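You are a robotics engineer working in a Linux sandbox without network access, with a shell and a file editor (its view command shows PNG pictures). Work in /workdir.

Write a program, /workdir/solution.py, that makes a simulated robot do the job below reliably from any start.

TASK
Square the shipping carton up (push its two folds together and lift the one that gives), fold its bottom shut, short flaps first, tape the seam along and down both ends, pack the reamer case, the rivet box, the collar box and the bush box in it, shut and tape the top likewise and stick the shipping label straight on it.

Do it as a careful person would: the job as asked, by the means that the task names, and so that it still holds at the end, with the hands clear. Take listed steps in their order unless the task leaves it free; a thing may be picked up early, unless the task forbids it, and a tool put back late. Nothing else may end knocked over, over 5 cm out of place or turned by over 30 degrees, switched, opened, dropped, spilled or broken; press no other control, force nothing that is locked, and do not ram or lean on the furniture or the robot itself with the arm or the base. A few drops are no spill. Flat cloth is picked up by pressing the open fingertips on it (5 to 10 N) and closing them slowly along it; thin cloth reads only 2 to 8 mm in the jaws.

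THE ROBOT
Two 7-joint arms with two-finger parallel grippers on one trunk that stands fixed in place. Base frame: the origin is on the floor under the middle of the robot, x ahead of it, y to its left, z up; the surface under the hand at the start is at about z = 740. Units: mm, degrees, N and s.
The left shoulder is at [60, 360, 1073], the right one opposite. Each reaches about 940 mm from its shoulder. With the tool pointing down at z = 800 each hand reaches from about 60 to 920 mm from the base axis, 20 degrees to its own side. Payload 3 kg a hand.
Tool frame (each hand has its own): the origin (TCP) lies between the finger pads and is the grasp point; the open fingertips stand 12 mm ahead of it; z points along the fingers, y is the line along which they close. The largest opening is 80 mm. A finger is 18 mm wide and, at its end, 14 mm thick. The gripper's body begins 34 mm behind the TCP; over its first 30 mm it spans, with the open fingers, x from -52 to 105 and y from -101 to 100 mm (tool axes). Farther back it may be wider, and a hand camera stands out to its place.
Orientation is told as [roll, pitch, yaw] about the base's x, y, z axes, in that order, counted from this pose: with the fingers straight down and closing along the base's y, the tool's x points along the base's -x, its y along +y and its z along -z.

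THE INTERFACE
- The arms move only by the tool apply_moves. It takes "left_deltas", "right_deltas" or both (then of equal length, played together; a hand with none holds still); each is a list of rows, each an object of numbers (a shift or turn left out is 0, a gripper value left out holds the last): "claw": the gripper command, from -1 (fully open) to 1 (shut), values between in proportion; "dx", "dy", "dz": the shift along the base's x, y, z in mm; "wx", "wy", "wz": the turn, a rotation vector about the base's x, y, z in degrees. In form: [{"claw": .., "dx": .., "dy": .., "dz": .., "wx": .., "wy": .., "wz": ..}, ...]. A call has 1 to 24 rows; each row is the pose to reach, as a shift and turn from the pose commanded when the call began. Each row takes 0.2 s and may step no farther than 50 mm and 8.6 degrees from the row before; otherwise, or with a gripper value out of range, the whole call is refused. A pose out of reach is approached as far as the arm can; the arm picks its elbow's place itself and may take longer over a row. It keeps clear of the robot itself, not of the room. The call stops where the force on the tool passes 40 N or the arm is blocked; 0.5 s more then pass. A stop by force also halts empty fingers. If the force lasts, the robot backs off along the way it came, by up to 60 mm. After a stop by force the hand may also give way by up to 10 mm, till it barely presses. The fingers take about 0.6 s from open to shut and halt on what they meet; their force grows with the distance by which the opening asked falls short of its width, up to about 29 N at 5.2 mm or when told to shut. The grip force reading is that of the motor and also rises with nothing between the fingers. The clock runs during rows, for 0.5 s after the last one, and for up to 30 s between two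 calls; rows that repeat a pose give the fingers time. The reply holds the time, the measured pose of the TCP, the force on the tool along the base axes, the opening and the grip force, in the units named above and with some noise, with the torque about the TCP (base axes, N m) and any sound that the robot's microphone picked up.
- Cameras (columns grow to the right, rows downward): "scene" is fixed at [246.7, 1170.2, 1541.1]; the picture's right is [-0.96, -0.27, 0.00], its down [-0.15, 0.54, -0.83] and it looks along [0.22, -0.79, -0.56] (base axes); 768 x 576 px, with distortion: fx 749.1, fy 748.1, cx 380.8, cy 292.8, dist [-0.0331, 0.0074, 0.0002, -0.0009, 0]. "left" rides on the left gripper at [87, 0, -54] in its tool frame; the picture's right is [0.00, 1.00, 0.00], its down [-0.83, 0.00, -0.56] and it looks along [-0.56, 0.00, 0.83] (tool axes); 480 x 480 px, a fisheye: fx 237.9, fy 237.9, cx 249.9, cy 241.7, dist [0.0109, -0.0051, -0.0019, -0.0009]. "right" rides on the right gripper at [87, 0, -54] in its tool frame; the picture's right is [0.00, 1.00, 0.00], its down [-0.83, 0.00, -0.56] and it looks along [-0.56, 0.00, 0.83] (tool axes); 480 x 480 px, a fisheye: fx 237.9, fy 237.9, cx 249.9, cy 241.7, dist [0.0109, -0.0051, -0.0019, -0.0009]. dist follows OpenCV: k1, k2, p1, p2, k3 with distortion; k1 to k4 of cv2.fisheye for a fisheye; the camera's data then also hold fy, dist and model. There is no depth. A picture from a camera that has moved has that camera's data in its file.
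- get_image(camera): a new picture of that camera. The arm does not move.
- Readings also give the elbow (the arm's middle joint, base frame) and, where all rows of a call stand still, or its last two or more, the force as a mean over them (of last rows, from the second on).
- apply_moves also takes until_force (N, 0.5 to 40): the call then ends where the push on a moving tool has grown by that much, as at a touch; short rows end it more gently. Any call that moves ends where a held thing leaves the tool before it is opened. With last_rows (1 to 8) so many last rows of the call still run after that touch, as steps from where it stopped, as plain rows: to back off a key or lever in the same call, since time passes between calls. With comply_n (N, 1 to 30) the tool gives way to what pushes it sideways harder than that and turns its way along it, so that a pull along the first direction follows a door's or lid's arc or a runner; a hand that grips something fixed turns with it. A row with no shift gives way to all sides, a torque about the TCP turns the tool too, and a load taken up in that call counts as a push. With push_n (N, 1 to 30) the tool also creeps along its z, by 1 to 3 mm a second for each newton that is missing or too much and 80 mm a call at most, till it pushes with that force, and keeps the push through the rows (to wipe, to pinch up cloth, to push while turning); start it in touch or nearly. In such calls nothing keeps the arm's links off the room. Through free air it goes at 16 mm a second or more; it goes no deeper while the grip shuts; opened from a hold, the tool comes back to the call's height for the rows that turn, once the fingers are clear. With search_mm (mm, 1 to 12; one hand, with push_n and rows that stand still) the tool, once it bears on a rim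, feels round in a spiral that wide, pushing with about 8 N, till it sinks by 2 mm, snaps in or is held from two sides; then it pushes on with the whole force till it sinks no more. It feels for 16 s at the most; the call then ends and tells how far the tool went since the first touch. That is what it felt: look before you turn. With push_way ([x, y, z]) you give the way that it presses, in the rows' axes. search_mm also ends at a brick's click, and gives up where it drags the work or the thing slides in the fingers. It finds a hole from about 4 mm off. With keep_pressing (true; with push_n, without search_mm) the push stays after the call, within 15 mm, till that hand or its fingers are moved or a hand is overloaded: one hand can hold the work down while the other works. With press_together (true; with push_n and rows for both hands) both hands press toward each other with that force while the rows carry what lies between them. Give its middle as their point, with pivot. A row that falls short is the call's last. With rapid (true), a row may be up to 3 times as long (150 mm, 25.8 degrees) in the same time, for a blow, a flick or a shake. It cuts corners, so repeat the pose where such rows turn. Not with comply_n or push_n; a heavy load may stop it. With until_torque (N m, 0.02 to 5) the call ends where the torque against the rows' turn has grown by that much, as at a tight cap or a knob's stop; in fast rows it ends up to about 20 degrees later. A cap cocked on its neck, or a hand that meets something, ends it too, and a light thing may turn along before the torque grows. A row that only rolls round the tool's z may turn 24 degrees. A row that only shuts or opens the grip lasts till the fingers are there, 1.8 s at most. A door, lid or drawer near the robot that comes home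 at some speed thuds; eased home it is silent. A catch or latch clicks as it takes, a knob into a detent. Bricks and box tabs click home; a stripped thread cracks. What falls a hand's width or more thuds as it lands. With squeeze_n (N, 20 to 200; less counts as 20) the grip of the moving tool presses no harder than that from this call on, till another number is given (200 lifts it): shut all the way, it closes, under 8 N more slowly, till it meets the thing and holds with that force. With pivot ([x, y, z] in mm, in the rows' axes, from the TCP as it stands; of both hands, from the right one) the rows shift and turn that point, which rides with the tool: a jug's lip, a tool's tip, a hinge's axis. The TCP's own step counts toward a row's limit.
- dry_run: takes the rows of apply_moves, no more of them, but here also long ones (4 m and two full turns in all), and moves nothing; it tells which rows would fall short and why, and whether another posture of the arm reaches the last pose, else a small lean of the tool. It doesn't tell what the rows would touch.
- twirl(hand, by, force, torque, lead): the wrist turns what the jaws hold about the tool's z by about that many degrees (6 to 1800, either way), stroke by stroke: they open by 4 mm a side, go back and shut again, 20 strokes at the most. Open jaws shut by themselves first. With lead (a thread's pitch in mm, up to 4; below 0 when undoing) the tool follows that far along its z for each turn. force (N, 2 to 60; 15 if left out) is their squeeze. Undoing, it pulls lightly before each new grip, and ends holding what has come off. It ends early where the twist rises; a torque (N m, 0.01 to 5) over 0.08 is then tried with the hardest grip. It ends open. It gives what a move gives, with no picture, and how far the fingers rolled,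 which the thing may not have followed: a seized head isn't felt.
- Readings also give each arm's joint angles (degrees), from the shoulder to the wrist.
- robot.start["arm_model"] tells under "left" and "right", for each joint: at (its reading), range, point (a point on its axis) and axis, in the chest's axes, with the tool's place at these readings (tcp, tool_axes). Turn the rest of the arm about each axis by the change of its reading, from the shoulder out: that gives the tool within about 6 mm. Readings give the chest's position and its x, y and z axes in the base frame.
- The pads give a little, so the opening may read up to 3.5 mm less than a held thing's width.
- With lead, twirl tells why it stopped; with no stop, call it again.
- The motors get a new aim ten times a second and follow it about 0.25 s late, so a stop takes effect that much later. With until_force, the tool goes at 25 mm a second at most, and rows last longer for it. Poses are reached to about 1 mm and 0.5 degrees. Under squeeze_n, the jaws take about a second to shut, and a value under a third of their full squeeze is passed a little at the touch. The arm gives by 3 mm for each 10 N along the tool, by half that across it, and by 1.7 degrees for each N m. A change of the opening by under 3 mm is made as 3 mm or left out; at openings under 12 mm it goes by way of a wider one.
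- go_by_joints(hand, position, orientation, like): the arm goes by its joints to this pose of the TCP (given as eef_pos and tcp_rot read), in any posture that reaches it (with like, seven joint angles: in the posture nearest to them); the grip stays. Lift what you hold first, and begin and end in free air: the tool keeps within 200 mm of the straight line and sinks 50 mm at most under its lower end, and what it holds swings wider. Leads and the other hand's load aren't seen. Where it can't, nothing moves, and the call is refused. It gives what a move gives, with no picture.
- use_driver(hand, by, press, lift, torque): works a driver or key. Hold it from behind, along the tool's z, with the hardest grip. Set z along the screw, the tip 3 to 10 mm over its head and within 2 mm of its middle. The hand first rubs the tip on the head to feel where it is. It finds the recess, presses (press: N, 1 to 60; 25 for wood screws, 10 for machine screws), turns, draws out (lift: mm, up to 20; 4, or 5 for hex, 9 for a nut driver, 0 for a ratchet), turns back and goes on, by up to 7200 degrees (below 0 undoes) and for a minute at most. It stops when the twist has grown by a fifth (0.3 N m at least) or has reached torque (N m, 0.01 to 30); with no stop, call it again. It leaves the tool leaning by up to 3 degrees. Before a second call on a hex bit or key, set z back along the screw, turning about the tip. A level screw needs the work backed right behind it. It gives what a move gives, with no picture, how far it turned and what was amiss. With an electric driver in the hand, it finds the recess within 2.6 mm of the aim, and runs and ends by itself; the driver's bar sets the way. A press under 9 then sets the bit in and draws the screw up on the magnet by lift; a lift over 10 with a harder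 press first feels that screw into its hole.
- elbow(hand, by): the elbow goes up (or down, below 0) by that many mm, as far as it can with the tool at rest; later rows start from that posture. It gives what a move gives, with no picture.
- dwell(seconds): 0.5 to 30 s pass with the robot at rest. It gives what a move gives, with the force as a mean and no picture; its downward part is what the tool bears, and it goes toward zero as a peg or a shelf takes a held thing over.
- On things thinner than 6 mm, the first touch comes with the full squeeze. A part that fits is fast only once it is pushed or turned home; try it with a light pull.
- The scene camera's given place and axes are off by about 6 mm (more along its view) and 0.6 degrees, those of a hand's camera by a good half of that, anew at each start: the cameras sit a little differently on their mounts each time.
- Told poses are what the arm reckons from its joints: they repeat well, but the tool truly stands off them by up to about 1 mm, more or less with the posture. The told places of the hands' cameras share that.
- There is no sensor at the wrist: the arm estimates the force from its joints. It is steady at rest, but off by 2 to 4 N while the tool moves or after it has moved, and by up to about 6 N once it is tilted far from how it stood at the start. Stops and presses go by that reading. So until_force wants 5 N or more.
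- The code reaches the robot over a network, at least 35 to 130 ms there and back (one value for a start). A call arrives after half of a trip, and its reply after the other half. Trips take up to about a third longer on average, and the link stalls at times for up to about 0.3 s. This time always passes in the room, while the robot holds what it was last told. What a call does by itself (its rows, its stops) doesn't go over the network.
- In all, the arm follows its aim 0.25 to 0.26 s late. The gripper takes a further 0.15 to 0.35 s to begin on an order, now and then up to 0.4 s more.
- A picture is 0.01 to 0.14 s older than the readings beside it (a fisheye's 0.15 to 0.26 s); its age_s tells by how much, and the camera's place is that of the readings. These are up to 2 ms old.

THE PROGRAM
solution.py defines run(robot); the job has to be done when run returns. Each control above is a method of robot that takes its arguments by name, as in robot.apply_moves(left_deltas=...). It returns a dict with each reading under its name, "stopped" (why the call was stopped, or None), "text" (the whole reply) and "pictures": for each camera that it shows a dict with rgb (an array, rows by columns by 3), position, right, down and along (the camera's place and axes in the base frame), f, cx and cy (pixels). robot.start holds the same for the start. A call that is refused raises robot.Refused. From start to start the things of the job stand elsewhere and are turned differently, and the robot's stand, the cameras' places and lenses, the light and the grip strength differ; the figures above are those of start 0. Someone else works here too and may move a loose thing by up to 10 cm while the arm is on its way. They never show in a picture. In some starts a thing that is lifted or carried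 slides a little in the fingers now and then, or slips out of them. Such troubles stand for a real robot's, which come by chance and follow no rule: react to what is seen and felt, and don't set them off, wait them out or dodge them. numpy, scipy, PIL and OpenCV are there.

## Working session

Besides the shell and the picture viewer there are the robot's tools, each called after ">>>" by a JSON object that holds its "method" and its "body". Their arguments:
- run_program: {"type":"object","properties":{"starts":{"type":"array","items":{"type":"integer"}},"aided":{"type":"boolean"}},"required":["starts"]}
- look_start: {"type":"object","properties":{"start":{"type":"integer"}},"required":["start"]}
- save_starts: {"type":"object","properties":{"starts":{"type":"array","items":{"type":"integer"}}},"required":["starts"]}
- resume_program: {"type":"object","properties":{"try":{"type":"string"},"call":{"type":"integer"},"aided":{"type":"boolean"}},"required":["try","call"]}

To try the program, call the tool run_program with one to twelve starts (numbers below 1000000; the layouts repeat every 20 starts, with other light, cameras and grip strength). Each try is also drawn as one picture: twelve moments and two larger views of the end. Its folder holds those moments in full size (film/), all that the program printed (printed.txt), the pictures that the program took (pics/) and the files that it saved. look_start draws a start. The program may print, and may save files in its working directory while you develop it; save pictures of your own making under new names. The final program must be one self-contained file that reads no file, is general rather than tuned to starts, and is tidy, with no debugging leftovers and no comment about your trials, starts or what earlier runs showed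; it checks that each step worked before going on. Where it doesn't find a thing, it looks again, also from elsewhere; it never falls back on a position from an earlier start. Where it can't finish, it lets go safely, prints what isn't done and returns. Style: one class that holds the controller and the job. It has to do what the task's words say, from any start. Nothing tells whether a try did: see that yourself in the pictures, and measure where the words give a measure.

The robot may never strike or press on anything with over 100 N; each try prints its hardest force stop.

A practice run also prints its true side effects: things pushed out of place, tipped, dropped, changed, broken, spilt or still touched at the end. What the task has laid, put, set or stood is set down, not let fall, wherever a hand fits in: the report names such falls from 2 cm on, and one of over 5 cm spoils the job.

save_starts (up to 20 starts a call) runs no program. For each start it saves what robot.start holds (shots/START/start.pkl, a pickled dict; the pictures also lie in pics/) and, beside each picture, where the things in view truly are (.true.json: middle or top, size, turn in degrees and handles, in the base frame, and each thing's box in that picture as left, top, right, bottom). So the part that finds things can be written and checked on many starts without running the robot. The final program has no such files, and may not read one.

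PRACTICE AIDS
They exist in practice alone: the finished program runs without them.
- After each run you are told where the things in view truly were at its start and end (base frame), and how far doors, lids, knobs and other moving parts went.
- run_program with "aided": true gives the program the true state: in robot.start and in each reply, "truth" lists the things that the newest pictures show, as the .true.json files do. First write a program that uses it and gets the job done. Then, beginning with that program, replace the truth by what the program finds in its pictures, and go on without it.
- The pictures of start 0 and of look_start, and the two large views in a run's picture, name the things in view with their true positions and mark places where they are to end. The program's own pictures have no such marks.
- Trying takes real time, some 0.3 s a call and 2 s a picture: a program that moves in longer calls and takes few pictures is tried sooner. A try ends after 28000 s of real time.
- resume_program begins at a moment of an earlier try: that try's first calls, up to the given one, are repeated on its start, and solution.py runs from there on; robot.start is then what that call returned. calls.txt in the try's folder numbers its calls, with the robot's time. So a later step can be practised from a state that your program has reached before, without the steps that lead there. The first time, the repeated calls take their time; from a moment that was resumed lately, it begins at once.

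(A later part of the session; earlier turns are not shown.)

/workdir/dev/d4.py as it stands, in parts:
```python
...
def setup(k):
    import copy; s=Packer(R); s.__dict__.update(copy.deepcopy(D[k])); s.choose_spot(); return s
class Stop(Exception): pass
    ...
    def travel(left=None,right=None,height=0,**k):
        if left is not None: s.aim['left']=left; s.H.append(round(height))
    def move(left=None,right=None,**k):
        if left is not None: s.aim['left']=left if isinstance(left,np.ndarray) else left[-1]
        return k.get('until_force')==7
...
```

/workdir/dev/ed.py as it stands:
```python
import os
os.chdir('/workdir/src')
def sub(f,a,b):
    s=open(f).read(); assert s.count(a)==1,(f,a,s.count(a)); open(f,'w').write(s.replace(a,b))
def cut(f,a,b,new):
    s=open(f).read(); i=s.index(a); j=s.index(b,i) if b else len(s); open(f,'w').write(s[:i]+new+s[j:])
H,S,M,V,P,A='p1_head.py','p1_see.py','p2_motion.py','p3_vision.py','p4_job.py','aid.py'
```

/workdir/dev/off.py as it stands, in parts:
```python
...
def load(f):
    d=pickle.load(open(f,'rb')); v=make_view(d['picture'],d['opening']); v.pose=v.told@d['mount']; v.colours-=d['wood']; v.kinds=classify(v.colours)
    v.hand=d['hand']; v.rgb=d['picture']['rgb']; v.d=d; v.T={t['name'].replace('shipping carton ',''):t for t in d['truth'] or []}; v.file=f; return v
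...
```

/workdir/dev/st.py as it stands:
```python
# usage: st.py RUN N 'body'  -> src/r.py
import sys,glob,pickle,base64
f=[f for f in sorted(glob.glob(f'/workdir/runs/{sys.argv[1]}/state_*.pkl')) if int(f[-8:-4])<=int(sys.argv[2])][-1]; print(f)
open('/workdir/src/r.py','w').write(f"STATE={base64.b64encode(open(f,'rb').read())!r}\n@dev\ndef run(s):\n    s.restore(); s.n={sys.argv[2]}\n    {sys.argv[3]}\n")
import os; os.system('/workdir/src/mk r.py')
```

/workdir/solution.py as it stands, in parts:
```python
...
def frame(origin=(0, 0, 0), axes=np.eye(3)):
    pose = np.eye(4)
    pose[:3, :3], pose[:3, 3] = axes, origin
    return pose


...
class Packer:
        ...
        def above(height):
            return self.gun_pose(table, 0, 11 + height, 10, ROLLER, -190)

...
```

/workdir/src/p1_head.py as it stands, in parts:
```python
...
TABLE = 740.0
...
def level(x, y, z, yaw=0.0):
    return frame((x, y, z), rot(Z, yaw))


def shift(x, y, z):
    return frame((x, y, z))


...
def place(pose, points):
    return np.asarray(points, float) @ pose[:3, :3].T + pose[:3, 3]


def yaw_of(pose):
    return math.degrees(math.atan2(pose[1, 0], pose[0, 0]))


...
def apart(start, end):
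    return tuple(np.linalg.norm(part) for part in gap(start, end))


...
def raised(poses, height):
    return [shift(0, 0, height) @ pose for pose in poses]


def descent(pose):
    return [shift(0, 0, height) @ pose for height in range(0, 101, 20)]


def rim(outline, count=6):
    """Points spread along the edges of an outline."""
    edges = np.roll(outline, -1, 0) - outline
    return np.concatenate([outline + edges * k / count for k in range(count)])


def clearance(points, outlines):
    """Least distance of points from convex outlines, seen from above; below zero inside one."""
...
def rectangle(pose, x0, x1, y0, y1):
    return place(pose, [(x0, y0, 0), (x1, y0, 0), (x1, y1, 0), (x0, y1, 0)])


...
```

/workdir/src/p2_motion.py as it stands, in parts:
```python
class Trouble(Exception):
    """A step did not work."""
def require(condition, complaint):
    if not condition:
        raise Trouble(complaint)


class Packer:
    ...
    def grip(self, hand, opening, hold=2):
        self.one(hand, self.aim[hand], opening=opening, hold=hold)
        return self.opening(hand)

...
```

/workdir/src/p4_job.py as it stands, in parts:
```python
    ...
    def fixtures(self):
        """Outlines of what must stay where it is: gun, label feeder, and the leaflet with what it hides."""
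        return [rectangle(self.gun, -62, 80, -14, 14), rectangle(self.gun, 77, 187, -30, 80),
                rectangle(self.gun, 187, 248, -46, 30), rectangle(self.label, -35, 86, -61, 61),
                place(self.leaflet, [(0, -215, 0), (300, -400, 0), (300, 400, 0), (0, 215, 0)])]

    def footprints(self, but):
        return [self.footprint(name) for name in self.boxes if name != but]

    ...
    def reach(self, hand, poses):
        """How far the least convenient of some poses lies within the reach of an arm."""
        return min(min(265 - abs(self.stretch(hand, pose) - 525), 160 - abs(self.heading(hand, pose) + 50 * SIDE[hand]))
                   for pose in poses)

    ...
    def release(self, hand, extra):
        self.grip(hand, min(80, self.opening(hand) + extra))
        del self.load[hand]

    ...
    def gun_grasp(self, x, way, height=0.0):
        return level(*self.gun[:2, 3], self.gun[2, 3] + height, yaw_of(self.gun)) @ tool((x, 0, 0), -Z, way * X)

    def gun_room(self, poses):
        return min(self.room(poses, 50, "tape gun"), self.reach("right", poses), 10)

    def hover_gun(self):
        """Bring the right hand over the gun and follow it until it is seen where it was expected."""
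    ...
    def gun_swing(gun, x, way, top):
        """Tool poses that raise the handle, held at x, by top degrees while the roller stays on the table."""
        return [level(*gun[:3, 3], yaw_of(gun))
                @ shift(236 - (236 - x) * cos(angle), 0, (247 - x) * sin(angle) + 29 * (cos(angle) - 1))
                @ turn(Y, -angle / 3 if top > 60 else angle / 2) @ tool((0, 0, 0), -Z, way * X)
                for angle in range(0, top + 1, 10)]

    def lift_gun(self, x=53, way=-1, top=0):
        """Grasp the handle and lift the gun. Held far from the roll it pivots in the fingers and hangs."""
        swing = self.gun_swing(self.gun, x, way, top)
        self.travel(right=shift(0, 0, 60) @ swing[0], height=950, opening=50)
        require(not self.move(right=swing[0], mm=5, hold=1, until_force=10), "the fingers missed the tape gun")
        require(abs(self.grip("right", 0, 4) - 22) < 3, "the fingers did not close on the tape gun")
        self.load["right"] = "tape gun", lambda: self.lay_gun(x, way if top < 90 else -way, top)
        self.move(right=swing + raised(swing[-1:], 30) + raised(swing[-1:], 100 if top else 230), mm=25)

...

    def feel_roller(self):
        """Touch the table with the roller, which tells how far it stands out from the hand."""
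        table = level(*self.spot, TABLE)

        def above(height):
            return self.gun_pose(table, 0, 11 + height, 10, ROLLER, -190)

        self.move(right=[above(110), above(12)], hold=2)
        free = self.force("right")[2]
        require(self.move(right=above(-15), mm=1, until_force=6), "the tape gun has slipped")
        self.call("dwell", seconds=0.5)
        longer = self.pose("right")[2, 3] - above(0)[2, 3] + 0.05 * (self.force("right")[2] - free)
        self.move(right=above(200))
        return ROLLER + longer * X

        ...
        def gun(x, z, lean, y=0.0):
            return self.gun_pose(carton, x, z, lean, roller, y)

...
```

```bash
cd /workdir/dev; cat > /tmp/e.py <<'E'
from ed import *
cut(P,'    def lift_gun(self','    def feel_roller','''    def open_place(self, x, way, top):
        """A place with room all round, where the gun can be laid down and taken by any part of its handle."""
        taken = self.fixtures()[3:] + self.footprints(None) + [rectangle(self.carton, -108, 108, -78, 78)]

        def merit(gun):
            edge = rim(rectangle(gun, -100, 250, -85, 85))
            poses = [self.gun_swing(gun, *grip)[index] for grip in ((x, way, top), (-42, -1, 90)) for index in (0, -1)]
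            return min(clearance(edge, taken), edge[:, 0].min() - self.near_edge, self.reach("right", poses) - 30)

        return max((level(*spot, TABLE + 29, yaw) for spot in itertools.product(range(350, 701, 50), range(-500, -149, 50))
                    for yaw in range(-180, 180, 30)), key=merit)

    def lift_gun(self, x=53, way=-1, top=0):
        """Grasp the handle and lift the gun. Held far from the roll it pivots in the fingers and hangs."""
        swing = self.gun_swing(self.gun, x, way, top)
        self.travel(right=shift(0, 0, 60) @ swing[0], height=950, opening=50)
        require(not self.move(right=swing[0], mm=5, hold=1, until_force=10), "the fingers missed the tape gun")
        require(abs(self.grip("right", 0, 4) - 22) < 3, "the fingers did not close on the tape gun")
        self.load["right"] = "tape gun", lambda: self.lay_gun(x, way if top < 90 else -way, top)
        self.move(right=swing + raised(swing[-1:], 30) + raised(swing[-1:], 100 if top else 230), mm=25)

    def lay_gun(self, x=53, way=-1, top=0):
        """Lay the gun in its place, or in the open if it is held otherwise than for taping."""
        goal = self.gun_home if (x, way) == (53, -1) else self.open_place(x, way, top)
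        swing = self.gun_swing(goal, x, way, top)
        self.travel(right=shift(0, 0, 100 if top else 230) @ swing[-1], height=0, mm=40, deg=8)
        self.move(right=swing[:0:-1] if top else raised(swing, 15), mm=25)
        self.move(right=shift(0, 0, -1) @ swing[0], mm=4, hold=1, until_force=12)
        self.release("right", 34)
        self.move(right=shift(0, 0, 150) @ swing[0])
        self.gun = goal

    def stow_gun(self):
        """See that the gun lies in its place. If it has fallen, fetch it; if it is upside down, hang it over."""
        for _ in range(6):
            self.hover_gun()
            far, angle = apart(self.gun, self.gun_home)
            if far < 30 and angle < 15:
                self.gun_home = None
                return
            grips = ((-42, 90), (25, 30)) if self.gun[2, 2] < 0 else ((53, 0), (25, 30), (-42, 40))
            x, way, top = max(((x, way, top) for x, top in grips for way in (-1, 1)),
                              key=lambda grip: self.gun_room(descent(self.gun_grasp(*grip[:2]))))
            require(self.gun_room(descent(self.gun_grasp(x, way))) > -8, "there is no room to grasp the tape gun")
            self.lift_gun(x, way, top)
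            self.load["right"][1]()
        raise Trouble("the tape gun could not be put back")

''')
E
python3 /tmp/e.py; cat > g2.py <<'E'
from d4 import *
for k in range(20):
    s=setup(k); s.carton=level(*s.spot,TABLE+126); s.boxes={}; out=[]; t=time.time()
    for g in ((25,1,30),(-42,1,90),(25,-1,30)):
        p=s.open_place(*g); edge = rim(rectangle(p, -100, 250, -85, 85))
        out.append((p[:2,3].round().tolist(),round(yaw_of(p)),round(clearance(edge,s.fixtures()[3:]+[rectangle(s.carton, -108, 108, -78, 78)])),round(edge[:,0].min()-s.near_edge)))
    print(k,out,round(time.time()-t,1))
E
python3 g2.py
```

```text
Traceback (most recent call last):
  File "/tmp/e.py", line 1, in <module>
    from ed import *
ModuleNotFoundError: No module named 'ed'
Traceback (most recent call last):
  File "/workdir/dev/g2.py", line 5, in <module>
    p=s.open_place(*g); edge = rim(rectangle(p, -100, 250, -85, 85))
      ^^^^^^^^^^^^
AttributeError: 'Packer' object has no attribute 'open_place'. Did you mean: 'free_place'?
```

```bash
cd /workdir/dev; export PYTHONPATH=/workdir/dev; python3 /tmp/e.py; python3 g2.py
```

```text
Traceback (most recent call last):
  File "/workdir/dev/g2.py", line 1, in <module>
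    from d4 import *
  File "/workdir/dev/d4.py", line 1, in <module>
    from off import *
  File "/workdir/dev/off.py", line 7, in <module>
    exec(compile(src,'sol','exec'))
    ~~~~^^^^^^^^^^^^^^^^^^^^^^^^^^^
  File "sol", line 12, in <module>
    for i,f in enumerate(lay.pics(k)):
    ^^^^^^
ModuleNotFoundError: No module named 'cv2'
```

```bash
cd /workdir/dev; grep -c "def open_place" ../src/p4_job.py; python3 g2.py
```

```text
1
0 [([550.0, -500.0], -30, 219, 53), ([550.0, -500.0], -30, 219, 53), ([550.0, -500.0], 90, 124, 97)] 4.5
1 [([400.0, -500.0], -30, 280, 63), ([400.0, -500.0], -30, 280, 63), ([450.0, -500.0], 30, 107, 113)] 4.2
2 [([500.0, -500.0], -30, 73, 59), ([500.0, -500.0], -30, 73, 59), ([500.0, -500.0], 90, 99, 103)] 4.5
3 [([400.0, -500.0], -30, 104, 63), ([400.0, -500.0], -30, 104, 63), ([400.0, -350.0], 90, 68, 107)] 4.6
4 [([500.0, -500.0], -30, 90, 55), ([500.0, -500.0], -30, 90, 55), ([500.0, -500.0], 90, 74, 99)] 4.6
5 [([550.0, -500.0], -30, 54, 57), ([550.0, -500.0], -30, 54, 57), ([550.0, -500.0], 90, 148, 101)] 4.5
6 [([450.0, -500.0], -30, 57, 61), ([450.0, -500.0], -30, 57, 61), ([450.0, -500.0], 90, 106, 105)] 4.4
7 [([500.0, -500.0], -30, 25, 55), ([500.0, -500.0], -30, 25, 55), ([500.0, -500.0], 90, 107, 99)] 4.5
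8 [([400.0, -500.0], -30, 180, 59), ([400.0, -500.0], -30, 180, 59), ([450.0, -500.0], 90, 99, 153)] 4.5
9 [([500.0, -500.0], -30, 121, 55), ([500.0, -500.0], -30, 121, 55), ([500.0, -500.0], 90, 160, 99)] 4.4
10 [([500.0, -500.0], -30, 131, 59), ([500.0, -500.0], -30, 131, 59), ([500.0, -500.0], 90, 96, 103)] 4.5
11 [([550.0, -500.0], -30, 79, 57), ([550.0, -500.0], -30, 79, 57), ([550.0, -500.0], 90, 124, 101)] 4.3
12 [([500.0, -500.0], -30, 43, 55), ([500.0, -500.0], -30, 43, 55), ([500.0, -500.0], 90, 99, 99)] 4.2
13 [([400.0, -500.0], -30, 136, 59), ([400.0, -500.0], -30, 136, 59), ([450.0, -500.0], 90, 94, 153)] 4.4
14 [([400.0, -500.0], -30, 106, 63), ([400.0, -500.0], -30, 106, 63), ([400.0, -350.0], 90, 91, 107)] 4.3
15 [([400.0, -500.0], -30, 102, 59), ([400.0, -500.0], -30, 102, 59), ([400.0, -350.0], 90, 63, 103)] 4.5
16 [([500.0, -500.0], -30, 58, 55), ([500.0, -500.0], -30, 58, 55), ([500.0, -500.0], 90, 108, 99)] 4.4
17 [([400.0, -500.0], -30, 33, 63), ([400.0, -500.0], -30, 33, 63), ([450.0, -500.0], 90, 97, 157)] 4.5
18 [([400.0, -500.0], -30, 68, 59), ([400.0, -500.0], -30, 68, 59), ([500.0, -500.0], 120, 59, 89)] 4.5
19 [([450.0, -500.0], -30, 84, 57), ([450.0, -500.0], -30, 84, 57), ([450.0, -500.0], 90, 121, 101)] 4.5
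```

```bash
cd /workdir/dev; cat > /workdir/dev/_e.py <<'E'
from ed import *
sub(P,'''            return min(clearance(edge, taken), edge[:, 0].min() - self.near_edge, self.reach("right", poses) - 30)
''','''            return min(clearance(edge, taken), self.reach("right", poses) - 30,
                       *(edge[:, :2].min(0) - (self.near_edge, self.gun_home[1, 3] - 150)))
''')
sub(P,'''        self.travel(right=shift(0, 0, 100 if top else 230) @ swing[-1], height=0, mm=40, deg=8)
''','''        above = shift(0, 0, 100 if top else 230) @ swing[-1]
        if top:
            self.move(right=frame(above[:3, 3], self.aim["right"][:3, :3]))
        self.travel(right=above, height=0, mm=40, deg=8)
''')
E
python3 _e.py; sed -i 's/s.boxes={};/s.boxes={}; s.gun_home=s.gun;/; s/range(20)/(0,1,7,13,17,18)/' g2.py; python3 g2.py; python3 st.py 048_start37 139 "s.gun_home=s.gun; s.stand_by(yaw=50); s.attempt(s.stow_gun,1); s.work(2)"; tail -4 ../src/r.py | cut -c1-200; head -c 1500 /workdir/runs/049_start37/solution.py >/dev/null; tail -3 /workdir/runs/049_start37/solution.py | cut -c1-300
```

```text
0 [([550.0, -150.0], -60, 49, 58), ([550.0, -150.0], -60, 49, 58), ([550.0, -250.0], 90, 67, 97)] 4.4
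1 [([400.0, -150.0], -30, 61, 63), ([400.0, -150.0], -30, 61, 63), ([400.0, -250.0], 90, 83, 107)] 4.4
7 [([500.0, -400.0], -60, 34, 60), ([500.0, -400.0], -60, 34, 60), ([500.0, -500.0], 90, 107, 99)] 4.3
13 [([500.0, -300.0], 150, 42, 29), ([500.0, -300.0], 150, 42, 29), ([450.0, -350.0], 90, 74, 153)] 4.6
17 [([500.0, -350.0], 150, 37, 33), ([500.0, -350.0], 150, 37, 33), ([450.0, -450.0], 90, 97, 157)] 4.4
18 [([500.0, -250.0], 150, 32, 29), ([500.0, -250.0], 150, 32, 29), ([400.0, -400.0], 90, 104, 103)] 4.5
/workdir/runs/048_start37/state_0139.pkl
@dev
def run(s):
    s.restore(); s.n=139
    s.gun_home=s.gun; s.stand_by(yaw=50); s.attempt(s.stow_gun,1); s.work(2)
def run(s):
    s.restore(); s.n=139
    s.stand_by(yaw=50); s.attempt(s.stow_gun,1); s.pic('scene')
```

>>> {"method": "resume_program", "body": {"try": "048_start37", "call": 139, "aided": true}}

```text
start 37: the program ran to its end; ended at 993 s after 319 calls; force stops 0; side effects: none; picture: runs/050_start37/film.png
truly, at the start (base frame, mm): shipping carton middle [488.0, -132.0, 742.0], turned -110.0 degrees; reamer case middle [564.0, 84.0, 752.0], turned -72.0 degrees; shipping carton inside top [446.0, -117.0, 818.0], turned -110.0 degrees; rivet box middle [341.0, 49.0, 758.0], turned 167.0 degrees; collar box middle [389.0, 264.0, 758.0], turned -48.0 degrees; bush box middle [541.0, 223.0, 757.0], turned 17.0 degrees; shipping label middle [672.0, -452.0, 815.0], turned -80.0 degrees; leaflet middle [739.0, -42.0, 873.0], turned -92.0 degrees; shipping carton back top flap middle [522.0, -303.0, 751.0], turned to 0.0 degrees (shut 90.0, open 0.0); shipping carton back wall middle [438.0, -273.0, 751.0], turned to 178.0 degrees (shut 90.0, open 0.0); shipping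 carton back bottom flap middle [355.0, -243.0, 751.0], turned to 0.0 degrees (shut 90.0, open 0.0); red tape gun middle [392.0, -500.0, 769.0], turned 7.0 degrees; shipping carton front top flap middle [572.0, -162.0, 742.0], turned to 0.0 degrees (shut 90.0, open 0.0); shipping carton left top flap middle [579.0, -132.0, 748.0], turned to 0.0 degrees (shut 90.0, open 0.0); shipping carton left wall middle [499.0, -103.0, 748.0], turned to 2.0 degrees (shut 90.0, open 0.0); shipping carton front bottom flap middle [405.0, -102.0, 742.0], turned to 0.0 degrees (shut 90.0, open 0.0)
truly, at the end (base frame, mm): shipping carton middle [471.0, 149.0, 792.0], turned 1.0 degrees; shipping label middle [466.0, 109.0, 845.0], turned -89.0 degrees; shipping carton left top flap middle [405.0, 72.0, 839.0], turned to 89.9 degrees (shut 90.0, open 0.0); shipping carton front top flap middle [471.0, 111.0, 843.0], turned to 90.3 degrees (shut 90.0, open 0.0); shipping carton back top flap middle [476.0, 34.0, 843.0], turned to 90.1 degrees (shut 90.0, open 0.0); shipping carton left wall middle [367.0, 70.0, 792.0], turned to 88.7 degrees (shut 90.0, open 0.0); shipping carton right top flap middle [543.0, 73.0, 839.0], turned to 89.9 degrees (shut 90.0, open 0.0); shipping carton back wall middle [477.0, -4.0, 792.0], turned to 91.3 degrees (shut 90.0, open 0.0); shipping carton right wall middle [581.0, 75.0, 792.0], turned to 88.7 degrees (shut 90.0, open 0.0); red tray middle [547.0, 550.0, 757.0], turned -90.0 degrees; green tray middle [342.0, 553.0, 757.0], turned -90.0 degrees; leaflet middle [739.0, -42.0, 873.0], turned -92.0 degrees
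truly, parts that move: shipping carton back top flap turns from 90 (shut) to 0 (open) degrees: 0 at the start, -89.5 to 90.3 on the way, 90.1 at the end; shipping carton back wall turns from 90 (shut) to 0 (open) degrees: 178 at the start, 91.2 to 178 on the way, 91.3 at the end; shipping carton back bottom flap turns from 90 (shut) to 0 (open) degrees: 0 at the start, 0 to 90.3 on the way, 90 at the end; shipping carton front top flap turns from 90 (shut) to 0 (open) degrees: 0 at the start, -90.1 to 90.3 on the way, 90.3 at the end; shipping carton left top flap turns from 90 (shut) to 0 (open) degrees: 0 at the start, -1.1 to 102.6 on the way, 89.9 at the end; shipping carton left wall turns from 90 (shut) to 0 (open) degrees: 2 at the start, 2 to 88.8 on the way, 88.7 at the end; shipping carton front bottom flap turns from 90 (shut) to 0 (open) degrees: 0 at the start, 0 to 90.3 on the way, 90 at the end; shipping carton right bottom flap turns from 90 (shut) to 0 (open) degrees: 87.9 at the start, 87.9 to 90 on the way, 89.7 at the end
Trouble: the fingers did not close on the bush box
Trouble: a pose is out of reach
Trouble: a pose is out of reach
Trouble: a pose is out of reach
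Trouble: a pose is out of reach
Trouble: a pose is out of reach
Not done: stick the label on; put the tape gun back
```

```bash
cd /workdir; ./lg 050 210 | grep -v "run_tape\|fold_\|tip_over\|spread" | head -230
```

```text
#140 t=314.8 stand_by L [481 410 1060] [0 0 -50] F[0 2 -1] o80 R [480 -271 1060] [0 0 50] F[0 -1 -5] o22 
STEP stow_gun #140
#141 t=317.9 hover_gun R [386 -516 960] [0 0 8] F[1 1 0] o56 heard: thud
#143 t=322.3 look_over L [547 254 1083] [0 9 -100] F[0 1 -2] o80 R [547 -254 1083] [0 9 100] F[1 2 0] o80 
 SEEN red tape gun [450.1 -310.9 769. ] 50.1 fit [0.17, 0.64] err [-1.9 1.1] -0.9 tilt 0
#146 t=330.0 hover_gun R [506 -243 960] [0 0 50] F[-1 1 1] o56 
 SEEN red tape gun [450.1 -312.7 769. ] 51.2 fit [0.73] err [-1.9 -0.7] 0.2 tilt 0
#148 t=332.9 lift_gun R [483 -272 830] [0 0 51] F[0 0 0] o50 
#149 t=336.1 lift_gun R [483 -271 770] [0 0 51] F[1 2 1] o50 
#150 t=338.2 lift_gun R [483 -271 770] [0 0 51] F[1 2 1] o22 
#151 t=341.0 lift_gun R [483 -272 999] [0 0 51] F[2 0 -4] o22 
#152 t=343.7 lay_gun R [351 -520 1000] [0 0 8] F[-1 2 -3] o22 
#153 t=346.8 lay_gun R [351 -520 785] [0 0 8] F[0 0 -4] o22 
#154 t=348.6 lay_gun R [351 -519 770] [0 0 8] F[0 1 0] o22 
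#155 t=351.8 lay_gun R [351 -520 769] [0 0 8] F[1 1 2] o56 
#156 t=353.3 lay_gun R [351 -520 919] [0 0 8] F[0 0 -1] o56 
#157 t=355.6 hover_gun R [386 -515 959] [0 0 8] F[0 1 1] o56 
 SEEN red tape gun [296.8 -525.2 769. ] 8.1 fit [0.72] err [-2.2 1.8] 0.1 tilt 0
STEP tape #158
#159 t=359.2 stand_by L [480 410 1060] [0 0 -50] F[0 1 -1] o80 R [480 -270 1060] [0 0 50] F[1 1 0] o56 
#160 t=361.8 hover_gun R [384 -512 960] [0 0 8] F[-1 1 1] o56 
 SEEN red tape gun [296.8 -525.4 769. ] 8.3 fit [0.72] err [-2.2 1.6] 0.3 tilt 0
#162 t=364.6 lift_gun R [349 -518 830] [0 0 8] F[0 1 0] o50 
#163 t=367.9 lift_gun R [349 -517 770] [0 0 8] F[2 1 0] o50 
#164 t=370.1 lift_gun R [349 -517 770] [0 0 8] F[0 3 3] o22 
#165 t=373.2 lift_gun R [349 -518 1000] [0 0 8] F[1 1 -4] o22 
#166 t=377.8 feel_roller R [476 -121 950] [88 80 -2] F[2 -2 -4] o22 
#167 t=380.9 feel_roller R [477 -121 940] [88 80 -2] F[2 -4 -2] o22 stopped in row 12 (right hand): the force on the tool changed by as much as was asked; the commanded pose now lies on the row's line, as far a
#168 t=382.0 feel_roller L [480 410 1060] [0 0 -50] F[1 1 0] o80 R [477 -121 940] [88 80 -2] F[2 -4 -2] o22 
#169 t=383.8 feel_roller R [477 -121 1137] [91 80 1] F[1 -3 -3] o22 
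#170 t=387.4 find_carton L [600 196 1066] [0 -18 -136] F[-1 2 -1] o80 
#172 t=390.7 find_carton L [476 257 1054] [0 -11 -90] F[2 0 -1] o80 
 CARTON [474.4 71.4] yaw 0.8 moved 1 flaps [48 50 88 86] shear 1 fit 0.53; [475.8 71.1] yaw 0.1 moved 1 flaps [48 50 88 84] shear 2 fit 0.54; err [-0.2 -0.4] Bb=50 fbf=51 ftf=1 lbf=88 ltf=0 lw=89 rbf=88
#174 t=394.1 stand_by L [480 410 1060] [0 0 -50] F[1 0 -1] o80 
#196 t=451.6 lay_gun R [349 -517 999] [0 0 8] F[0 2 -4] o22 
#197 t=455.0 lay_gun R [349 -518 784] [0 0 8] F[1 1 -5] o22 
#198 t=456.7 lay_gun R [349 -518 770] [0 0 8] F[0 -1 -1] o22 
#199 t=459.1 lay_gun R [349 -518 768] [0 0 8] F[0 -1 2] o56 
#200 t=462.1 lay_gun R [350 -517 918] [0 0 8] F[0 1 0] o56 
#201 t=466.5 find_carton L [600 196 1066] [0 -18 -135] F[0 1 0] o80 R [352 -53 1067] [0 -18 45] F[0 0 0] o56 
 CARTON [476.2 68.7] yaw 1.8 moved 2 flaps [78 76 86 86] shear 2 fit 0.38; err [-0.8 1.2] Bb=90 fbf=90 lbf=90 ltf=0 lw=89 rbf=90 rtf=0
 TAPE 1.0
STEP stow_gun #203
#204 t=472.1 hover_gun R [384 -513 960] [0 0 8] F[-1 2 0] o56 
 SEEN red tape gun [298.5 -524.1 769. ] 8.9 fit [0.72] err [-2.5 0.9] 0.9 tilt 0
STEP lay_down #205
#206 t=476.7 stand_by L [480 411 1060] [0 0 -90] F[2 1 0] o60 R [480 -271 1060] [0 0 90] F[0 2 0] o60 
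#207 t=479.8 stand_by L [480 409 1060] [0 0 -90] F[1 2 -1] o60 
#208 t=481.9 stand_by R [481 -271 1060] [0 0 90] F[1 -1 -1] o60 
#216 t=502.0 find_carton L [620 194 1049] [0 -18 -135] F[1 2 -1] o60 R [370 -56 1048] [0 -18 45] F[0 0 0] o60 
 CARTON [496.7 70.4] yaw -0.4 moved 2 flaps [78 80 66 84] shear 0 fit 0.38; err [2.2 2.4] Bb=90 Bt=0 fbf=90 ftf=1 lbf=90 rbf=90 rtf=0
 TAPE 0.0
STEP set_upright #218
#219 t=506.1 stand_by L [480 409 1060] [0 0 -90] F[0 0 0] o60 R [480 -271 1060] [0 0 90] F[-1 -1 0] o60 
#220 t=509.3 stand_by L [480 409 1060] [0 0 -90] F[0 2 0] o60 
#228 t=532.0 find_carton L [600 194 993] [0 -18 -135] F[0 2 0] o60 R [350 -56 993] [0 -18 45] F[0 1 -1] o60 
 CARTON [474.6 70. ] yaw 0.6 moved 1 flaps [4 2 0 0] shear 0 fit 0.45; err [1.1 2. ] Bb=90 Bt=0 fbf=90 ftf=1 lbf=90 ltf=0 lw=89 rbf=90 rtf=0
#231 t=536.0 stand_by L [480 409 1060] [0 0 -90] F[1 0 -2] o60 R [480 -271 1060] [0 0 90] F[-1 0 1] o60 
#232 t=539.2 stand_by L [480 409 1060] [0 0 -90] F[1 0 0] o60 
#233 t=544.2 stand_by R [480 -271 1060] [0 0 90] F[-2 -1 1] o60 
#237 t=557.1 find_carton L [599 195 994] [0 -18 -135] F[1 2 -3] o60 R [350 -55 994] [0 -18 45] F[1 1 2] o60 
 CARTON [472.8 69. ] yaw 0.7 moved 2 flaps [-48 -46 2 0] shear 0 fit 0.42; err [-0.2 -0. ] Bb=90 Bt=-49 ftf=-50 lbf=90 ltf=0 lw=89 rbf=90 rtf=0
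STEP ('bush box',) #239
#240 t=562.5 pack R [419 -541 1100] [0 0 0] F[-2 2 0] o60 
#241 t=564.0 hover R [420 -540 1100] [0 0 0] F[-2 3 0] o60 
#242 t=566.9 hover L [424 383 867] [0 0 -90] F[1 2 -1] o76 
 SEEN bush box [422.1 364.8 774. ] 0.6 fit [0.89] err [1.1 0.8] 0.6 tilt 0
#244 t=568.9 pick L [422 382 794] [0 0 -90] F[1 1 0] o76 
#245 t=570.6 pick L [422 382 778] [0 0 -90] F[0 1 -1] o76 
#246 t=572.6 pick L [422 382 778] [0 0 -90] F[0 1 -1] o0 
MISHAP the fingers did not close on the bush box
#247 PIC scene carton [471.0, 146.0, 792.0] yaw 0.0 tilt 90 fbf=90.2 ftf=-49.5 lbf=89.9 ltf=0.2 lw=88.7 rbf=89.9
#250 t=575.1 let_go L [422 382 778] [0 0 -90] F[0 1 -1] o20 
#251 t=576.5 let_go L [421 382 827] [0 0 -90] F[1 1 -1] o20 
#252 t=578.2 let_go R [420 -540 1100] [0 0 0] F[0 0 1] o80 
#253 t=579.0 let_go R [420 -540 1100] [0 0 0] F[0 0 1] o80 
#254 t=582.0 stand_by L [480 410 1060] [0 0 -50] F[0 1 -2] o20 
#255 t=584.3 stand_by R [480 -270 1060] [0 0 50] F[0 1 0] o80 
#256 t=587.9 find_carton L [598 194 994] [0 -18 -135] F[0 2 -1] o20 R [348 -56 994] [0 -18 45] F[1 -1 1] o80 
 CARTON [472.8 68.7] yaw 0.7 moved 0 flaps [-52 -46 2 0] shear 0 fit 0.42; err [-0.2 -0.3] Bt=-49 ftf=-50 lbf=90 ltf=0 lw=89 rbf=90 rtf=0
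#259 t=593.6 pack R [420 -540 1100] [0 0 0] F[1 1 2] o80 
#260 t=595.0 hover R [420 -540 1100] [0 0 0] F[0 0 1] o80 
#261 t=598.0 hover L [421 382 867] [0 0 -89] F[0 2 -1] o76 
 SEEN bush box [433.3 271.8 774. ] 1.8 fit [0.73] err [1.3 -0.2] -0.2 tilt 0
#263 t=599.9 hover L [432 288 867] [0 0 -88] F[0 2 0] o76 
 SEEN bush box [433. 272.6 774. ] 1.8 fit [0.84] err [1. 0.6] -0.2 tilt 0
#265 t=602.0 pick L [432 289 794] [0 0 -88] F[2 0 0] o76 
#266 t=603.7 pick L [432 290 777] [0 0 -88] F[1 1 0] o76 
#267 t=605.5 pick L [432 290 777] [0 0 -88] F[1 1 0] o60 
#268 t=606.8 pick L [432 289 822] [0 0 -88] F[1 1 -4] o60 
#269 t=612.3 pack L [470 92 958] [-1 6 82] F[1 1 -2] o60 
#270 t=613.3 pack L [472 83 958] [0 6 91] F[1 3 -3] o60 
#271 t=614.7 pack L [472 83 902] [0 6 91] F[1 2 -3] o60 
#272 t=619.9 pack L [472 83 794] [0 6 91] F[0 2 -3] o60 
#273 t=621.4 pack L [472 83 794] [0 6 91] F[0 2 -1] o68 
#274 t=624.0 pack L [472 83 958] [0 6 91] F[0 1 0] o68 
STEP ('collar box',) #275
#276 t=626.3 pack R [420 -540 1100] [0 0 0] F[-1 1 0] o80 
#277 t=627.8 hover R [420 -540 1100] [0 0 0] F[-1 1 0] o80 
#278 t=633.3 hover L [529 383 1040] [0 0 -90] F[1 1 -1] o80 
#279 t=634.9 hover L [529 384 869] [0 0 -90] F[1 2 -1] o80 
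 SEEN collar box [528.7 366. 776. ] 0.6 fit [0.92] err [0.7 1. ] 0.6 tilt 0
#281 t=637.0 pick L [528 383 796] [0 0 -90] F[1 2 0] o80 
#282 t=638.8 pick L [529 383 779] [0 0 -90] F[0 1 1] o80 
#283 t=640.7 pick L [529 383 779] [0 0 -89] F[1 1 1] o70 
#284 t=641.9 pick L [528 383 824] [0 0 -89] F[1 1 -2] o70 
#285 t=645.0 pack L [473 54 958] [0 6 -89] F[2 2 -2] o70 
#286 t=646.2 pack L [473 55 903] [0 6 -89] F[1 0 -1] o70 
#287 t=651.5 pack L [472 55 794] [0 6 -89] F[0 2 0] o70 
#288 t=652.9 pack L [472 55 794] [0 6 -89] F[-1 2 1] o78 
#289 t=655.5 pack L [473 55 958] [0 6 -89] F[1 1 -1] o78 
STEP ('reamer case',) #290
#291 t=657.8 pack R [420 -540 1100] [0 0 0] F[2 0 -1] o80 
#292 t=659.2 hover R [420 -540 1100] [0 0 0] F[2 0 0] o80 
#293 t=663.7 hover L [679 366 857] [0 0 0] F[0 0 0] o56 
 SEEN reamer case [679.7 365. 764. ] -0.6 fit [0.92] err [0.7 -0. ] -0.6 tilt 0
#295 t=666.0 pick L [680 366 784] [0 0 -1] F[0 2 0] o56 
#296 t=667.7 pick L [680 365 767] [0 0 -1] F[0 2 1] o56 
#297 t=669.5 pick L [680 365 767] [0 0 -1] F[0 2 0] o40 
#298 t=670.7 pick L [679 366 812] [0 0 -1] F[0 1 -2] o40 
#299 t=674.2 pack L [481 42 958] [0 0 0] F[1 2 -1] o40 
#300 t=675.4 pack L [481 42 904] [0 0 0] F[1 2 -1] o40 
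#301 t=679.5 pack L [481 42 825] [-1 0 0] F[-1 3 2] o40 
#302 t=680.9 pack L [481 42 825] [0 0 0] F[-1 3 2] o48 
#303 t=683.1 pack L [481 43 958] [0 0 1] F[0 1 -1] o48 
STEP ('rivet box',) #304
#305 t=685.4 pack R [420 -540 1100] [0 0 0] F[-1 1 1] o80 
#306 t=686.8 hover R [420 -540 1100] [0 0 0] F[-1 1 1] o80 
#307 t=691.3 hover L [317 301 871] [-5 0 -90] F[0 1 -1] o71 
 SEEN rivet box [318.9 310.8 776. ] 90.0 fit [0.94] err [1.9 2.8] -0.0 tilt 0
#309 t=693.0 pick L [333 304 825] [-5 0 -90] F[1 1 1] o71 left hand out of reach, approached as far as the arm can: row 4 (row 4: the arm would meet the robot's body; short by 10.0 mm and 0.0 degrees)
MISHAP a pose is out of reach
#310 PIC scene Bb=90.0 carton [471.0, 145.0, 792.0] yaw 0.0 tilt 90 fbf=90.1 ftf=-49.5 lbf=89.8 ltf=-1.1 lw=88.7 rbf=89.8
#313 t=695.1 let_go L [333 304 825] [-5 0 -90] F[1 1 1] o80 
#314 t=696.5 let_go L [337 303 874] [-5 0 -90] F[1 2 -1] o80 
#315 t=697.8 let_go R [420 -540 1100] [0 0 0] F[0 0 1] o80 
#316 t=698.6 let_go R [420 -540 1100] [0 0 0] F[0 0 1] o80 
#317 t=701.6 stand_by L [480 409 1060] [0 0 -50] F[0 0 -2] o80 
#318 t=704.1 stand_by L [480 409 1060] [0 0 -50] F[0 2 1] o80 
#319 t=706.4 stand_by R [480 -271 1060] [0 0 50] F[1 2 2] o80 
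#320 t=710.2 find_carton L [598 194 993] [0 -18 -135] F[1 1 0] o80 R [348 -56 994] [0 -18 45] F[1 1 2] o80 
 CARTON [473.3 71. ] yaw 0.6 moved 2 flaps [-50 -54 -2 0] shear -1 fit 0.53; [473.6 66.9] yaw 0.4 moved 2 flaps [-56 -50 -2 -2] shear -1 fit 0.51; [475.1 68.8] yaw 1.2 moved 2 flaps [-50 -56 0 0] shear 0 fit 0.
#323 t=715.9 pack R [420 -541 1100] [0 0 0] F[1 1 0] o80 
#324 t=717.3 hover R [420 -541 1100] [0 0 0] F[1 1 0] o80 
#325 t=721.0 hover L [318 305 870] [-5 0 -90] F[1 2 -1] o71 
 SEEN rivet box [317.7 306.6 776. ] -90.0 fit [0.94] err [0.7 -1.4] 0.0 tilt 0
#327 t=723.4 pick L [317 301 797] [-5 0 -90] F[1 1 0] o71 
#328 t=725.0 pick L [318 301 780] [-5 0 -90] F[1 0 0] o71 
#329 t=727.4 pick L [318 300 780] [-5 0 -90] F[0 0 0] o55 
#330 t=729.2 pick L [318 301 826] [0 0 -90] F[0 2 -3] o55 
#331 t=733.3 pack L [480 95 958] [0 0 1] F[0 2 -1] o55 
#332 t=734.5 pack L [480 96 903] [0 0 1] F[0 0 -1] o55 
#333 t=738.4 pack L [480 96 830] [0 0 1] F[2 1 3] o54 
#334 t=739.8 pack L [480 95 830] [0 0 1] F[2 1 2] o62 
#335 t=742.1 pack L [480 95 958] [0 0 1] F[1 2 -2] o62 
#337 t=747.9 find_carton L [596 193 994] [0 -18 -135] F[0 0 0] o62 R [347 -57 994] [0 -18 45] F[0 1 0] o80 
 CARTON [473.6 71.9] yaw 1.1 moved 4 flaps [-58 -52 0 0] shear 0 fit 0.42; [472.8 73.4] yaw 1.6 moved 5 flaps [-50 -46 -2 -2] shear 0 fit 0.40; err [-0.7 -0.1] Bt=-49 ftf=-50 lbf=90 ltf=-1 lw=89 rbf=90 rtf=0
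STEP fold #339
#340 t=752.3 stand_by L [480 409 1060] [0 0 -90] F[0 0 0] o62 R [480 -272 1060] [0 0 90] F[0 0 0] o80 
#341 t=755.3 stand_by L [480 409 1060] [0 0 -90] F[1 2 0] o62 
#355 t=797.8 find_carton L [598 198 993] [0 -18 -135] F[2 1 -2] o80 R [348 -51 994] [0 -18 45] F[0 1 0] o80 
 CARTON [472.8 73.6] yaw 1.5 moved 0 flaps [50 50 88 88] shear -1 fit 0.45; err [-0.7 0.6] Bt=50 ftf=52 lbf=90 ltf=88 lw=89 rbf=90 rtf=88
STEP tape #357
#358 t=803.1 stand_by L [480 410 1060] [0 0 -50] F[0 0 -1] o80 R [480 -271 1060] [0 0 50] F[0 1 0] o80 
#359 t=806.2 hover_gun R [386 -510 959] [0 0 9] F[1 1 0] o56 
 SEEN red tape gun [298.5 -523.5 769. ] 8.9 fit [0.72] err [-2.5 1.5] 0.9 tilt 0
#361 t=809.4 lift_gun R [350 -514 830] [0 0 9] F[1 1 0] o50 
#362 t=812.6 lift_gun R [350 -515 769] [0 0 9] F[0 2 0] o50 
#363 t=815.1 lift_gun R [350 -515 769] [0 0 9] F[0 2 1] o22 
#364 t=818.6 lift_gun R [352 -516 999] [0 0 9] F[1 1 -4] o22 
#365 t=823.3 feel_roller R [478 -121 949] [91 80 1] F[0 -4 -2] o22 
#366 t=826.3 feel_roller R [477 -121 940] [91 80 1] F[0 -4 -3] o22 stopped in row 12 (right hand): the force on the tool changed by as much as was asked; the commanded pose now lies on the row's line, as far al
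#367 t=827.5 feel_roller L [480 409 1060] [0 0 -50] F[0 0 -2] o80 R [477 -121 940] [91 80 1] F[0 -4 -3] o22 
#368 t=829.2 feel_roller R [476 -121 1137] [90 80 0] F[3 -2 -4] o22 
#369 t=832.9 find_carton L [598 198 993] [0 -18 -135] F[0 1 0] o80 
#371 t=836.5 find_carton L [473 258 982] [0 -11 -90] F[0 1 -1] o80 
 CARTON [472.5 75. ] yaw 1.7 moved 1 flaps [48 50 88 88] shear 0 fit 0.51; [472.2 74. ] yaw 1.7 moved 1 flaps [48 50 88 88] shear 0 fit 0.53; err [-1.3 1. ] Bt=50 fbf=90 ftf=52 lbf=90 ltf=88 lw=89 rbf=90 rtf=88
#373 t=840.4 stand_by L [480 409 1060] [0 0 -50] F[2 0 -1] o80 
#395 t=898.5 lay_gun R [351 -515 999] [0 0 9] F[0 0 -5] o22 
#396 t=901.4 lay_gun R [351 -515 784] [0 0 9] F[0 2 -2] o22 
#397 t=903.1 lay_gun R [350 -515 770] [0 0 9] F[1 1 2] o22 
#398 t=905.2 lay_gun R [350 -515 770] [0 0 9] F[1 2 0] o56 
#399 t=907.7 lay_gun R [352 -514 919] [0 0 9] F[-1 1 0] o56 
#400 t=912.1 find_carton L [597 199 994] [0 -18 -135] F[2 2 -2] o80 R [347 -50 993] [0 -18 45] F[1 0 1] o56 
 CARTON [473.8 73.7] yaw 1.5 moved 2 flaps [78 78 86 88] shear 0 fit 0.36; err [-0.2 1.2] Bt=90 ftf=90 lbf=90 ltf=90 lw=89 rbf=90 rtf=90
 TAPE 1.0
STEP stick_label #402
#403 t=917.5 stand_by L [480 410 1060] [0 0 -50] F[0 1 -1] o80 R [480 -270 1060] [0 0 50] F[0 0 1] o56 
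#404 t=923.0 stand_by R [480 -270 1060] [0 0 50] F[-2 0 -1] o56 
#405 t=926.0 take_label R [643 -456 955] [0 0 10] F[0 -1 1] o40 
 SEEN shipping label [672.8 -450.9 815. ] 10.4 fit [0.47] err [0.8 1.1] 0.4 tilt 0
#407 t=930.1 take_label R [613 -462 895] [-33 0 100] F[1 1 0] o40 
#408 t=931.8 take_label R [613 -461 828] [-33 0 100] F[-2 0 0] o40 
#409 t=933.6 take_label R [636 -458 828] [-33 0 100] F[0 -1 0] o40 
#410 t=935.7 take_label R [636 -458 843] [-33 0 100] F[2 2 -1] o40 
#411 t=937.7 take_label R [635 -458 843] [-33 0 100] F[0 2 0] o0 
#412 t=942.8 take_label R [656 -454 955] [-33 0 100] F[0 0 0] o0 
#414 t=947.8 lay_label R [439 110 962] [-55 0 92] F[0 2 2] o0 
#415 t=953.2 lay_label R [425 109 878] [-43 0 92] F[1 2 1] o0 
#416 t=954.6 lay_label R [425 110 873] [-40 0 92] F[-2 0 0] o0 
#417 t=956.3 lay_label R [425 110 873] [-40 0 92] F[-2 0 0] o9 
#418 t=958.9 lay_label R [401 109 886] [-40 0 92] F[2 2 1] o9 
#419 t=960.2 lay_label R [380 107 914] [-40 0 92] F[0 2 2] o9 right hand out of reach, approached as far as the arm can: row 3 (row 3: joint 5, 6 at its end (1 is at the shoulder); short by 8.0 mm and 1.0 degre
MISHAP a pose is out of reach
#420 PIC scene Bt=90.1 Bw=91.3 LABEL [466.0, 109.0, 845.0] yaw -89.0 tilt 0 z [845.0, 845.0] carton [471.0, 149.0, 792.0] yaw 1.0 tilt 90 ftf=90.3 ltf=89.9 lw=88.7 rtf=89.9 rw=88.7
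#423 t=961.9 let_go L [480 409 1060] [0 0 -50] F[1 1 0] o80 
#424 t=962.7 let_go L [480 409 1060] [0 0 -50] F[1 1 0] o80 
#425 t=964.3 let_go R [380 107 913] [-40 0 92] F[0 2 2] o29 
#426 t=965.4 let_go R [373 105 922] [-40 -1 92] F[1 1 0] o29 right hand out of reach, approached as far as the arm can: row 2 (row 2: joint 5, 6 at its end (1 is at the shoulder); short by 13.0 mm and 0.0 degre
#427 t=966.9 stand_by L [480 409 1060] [0 0 -50] F[1 1 0] o80 
#428 t=967.7 stand_by R [373 103 931] [-40 -1 93] F[1 2 0] o29 right hand out of reach, approached as far as the arm can: row 1 (row 1: joint 5, 6 at its end (1 is at the shoulder); short by 30.0 mm and 0.0 deg
#429 t=968.5 find_carton L [480 409 1060] [0 0 -50] F[2 1 0] o80 R [373 102 942] [-41 -2 93] F[0 2 -1] o29 right hand out of reach, approached as far as the arm can: row 1 (row 1: joint 5, 6 at its end (1 is at
 CARTON 
MISHAP a pose is out of reach
#430 PIC scene Bt=90.1 Bw=91.3 LABEL [466.0, 109.0, 845.0] yaw -89.0 tilt 0 z [845.0, 845.0] carton [471.0, 149.0, 792.0] yaw 1.0 tilt 90 ftf=90.3 ltf=89.9 lw=88.7 rtf=89.9 rw=88.7
#433 t=970.2 let_go L [480 409 1060] [0 0 -50] F[2 1 0] o80 
#434 t=971.1 let_go L [480 409 1060] [0 0 -50] F[2 1 0] o80 
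#435 t=972.7 let_go R [373 102 941] [-41 -2 93] F[1 2 -1] o49 
#436 t=973.8 let_go R [362 100 954] [-41 -2 93] F[0 2 1] o49 right hand out of reach, approached as far as the arm can: row 2 (row 2: joint 5, 6 at its end (1 is at the shoulder); short by 8.0 mm and 1.0 degree
#437 t=975.2 stand_by L [480 409 1060] [0 0 -50] F[2 1 0] o80 
#438 t=976.0 stand_by R [362 99 963] [-41 -3 94] F[-1 1 1] o49 right hand out of reach, approached as far as the arm can: row 1 (row 1: joint 5, 6 at its end (1 is at the shoulder); short by 33.0 mm and 1.0 deg
#439 t=976.9 find_carton L [480 409 1060] [0 0 -50] F[0 1 0] o80 R [362 97 973] [-41 -3 94] F[-1 1 0] o49 right hand out of reach, approached as far as the arm can: row 1 (row 1: joint 5, 6 at its end (1 is at 
 CARTON 
MISHAP a pose is out of reach
#440 PIC scene Bt=90.1 Bw=91.3 LABEL [466.0, 109.0, 845.0] yaw -89.0 tilt 0 z [845.0, 845.0] carton [471.0, 149.0, 792.0] yaw 1.0 tilt 90 ftf=90.3 ltf=89.9 lw=88.7 rtf=89.9 rw=88.7
#443 t=978.6 let_go L [480 409 1060] [0 0 -50] F[0 1 0] o80 
#444 t=979.4 let_go L [480 409 1060] [0 0 -50] F[0 1 0] o80 
#445 t=981.0 let_go R [362 97 973] [-41 -3 94] F[-1 1 0] o69 
#446 t=982.1 let_go R [355 95 982] [-42 -3 94] F[0 2 -1] o69 right hand out of reach, approached as far as the arm can: row 2 (row 2: joint 5, 6 at its end (1 is at the shoulder); short by 14.0 mm and 1.0 degre
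#447 t=983.6 stand_by L [480 409 1060] [0 0 -50] F[1 1 1] o80 
```

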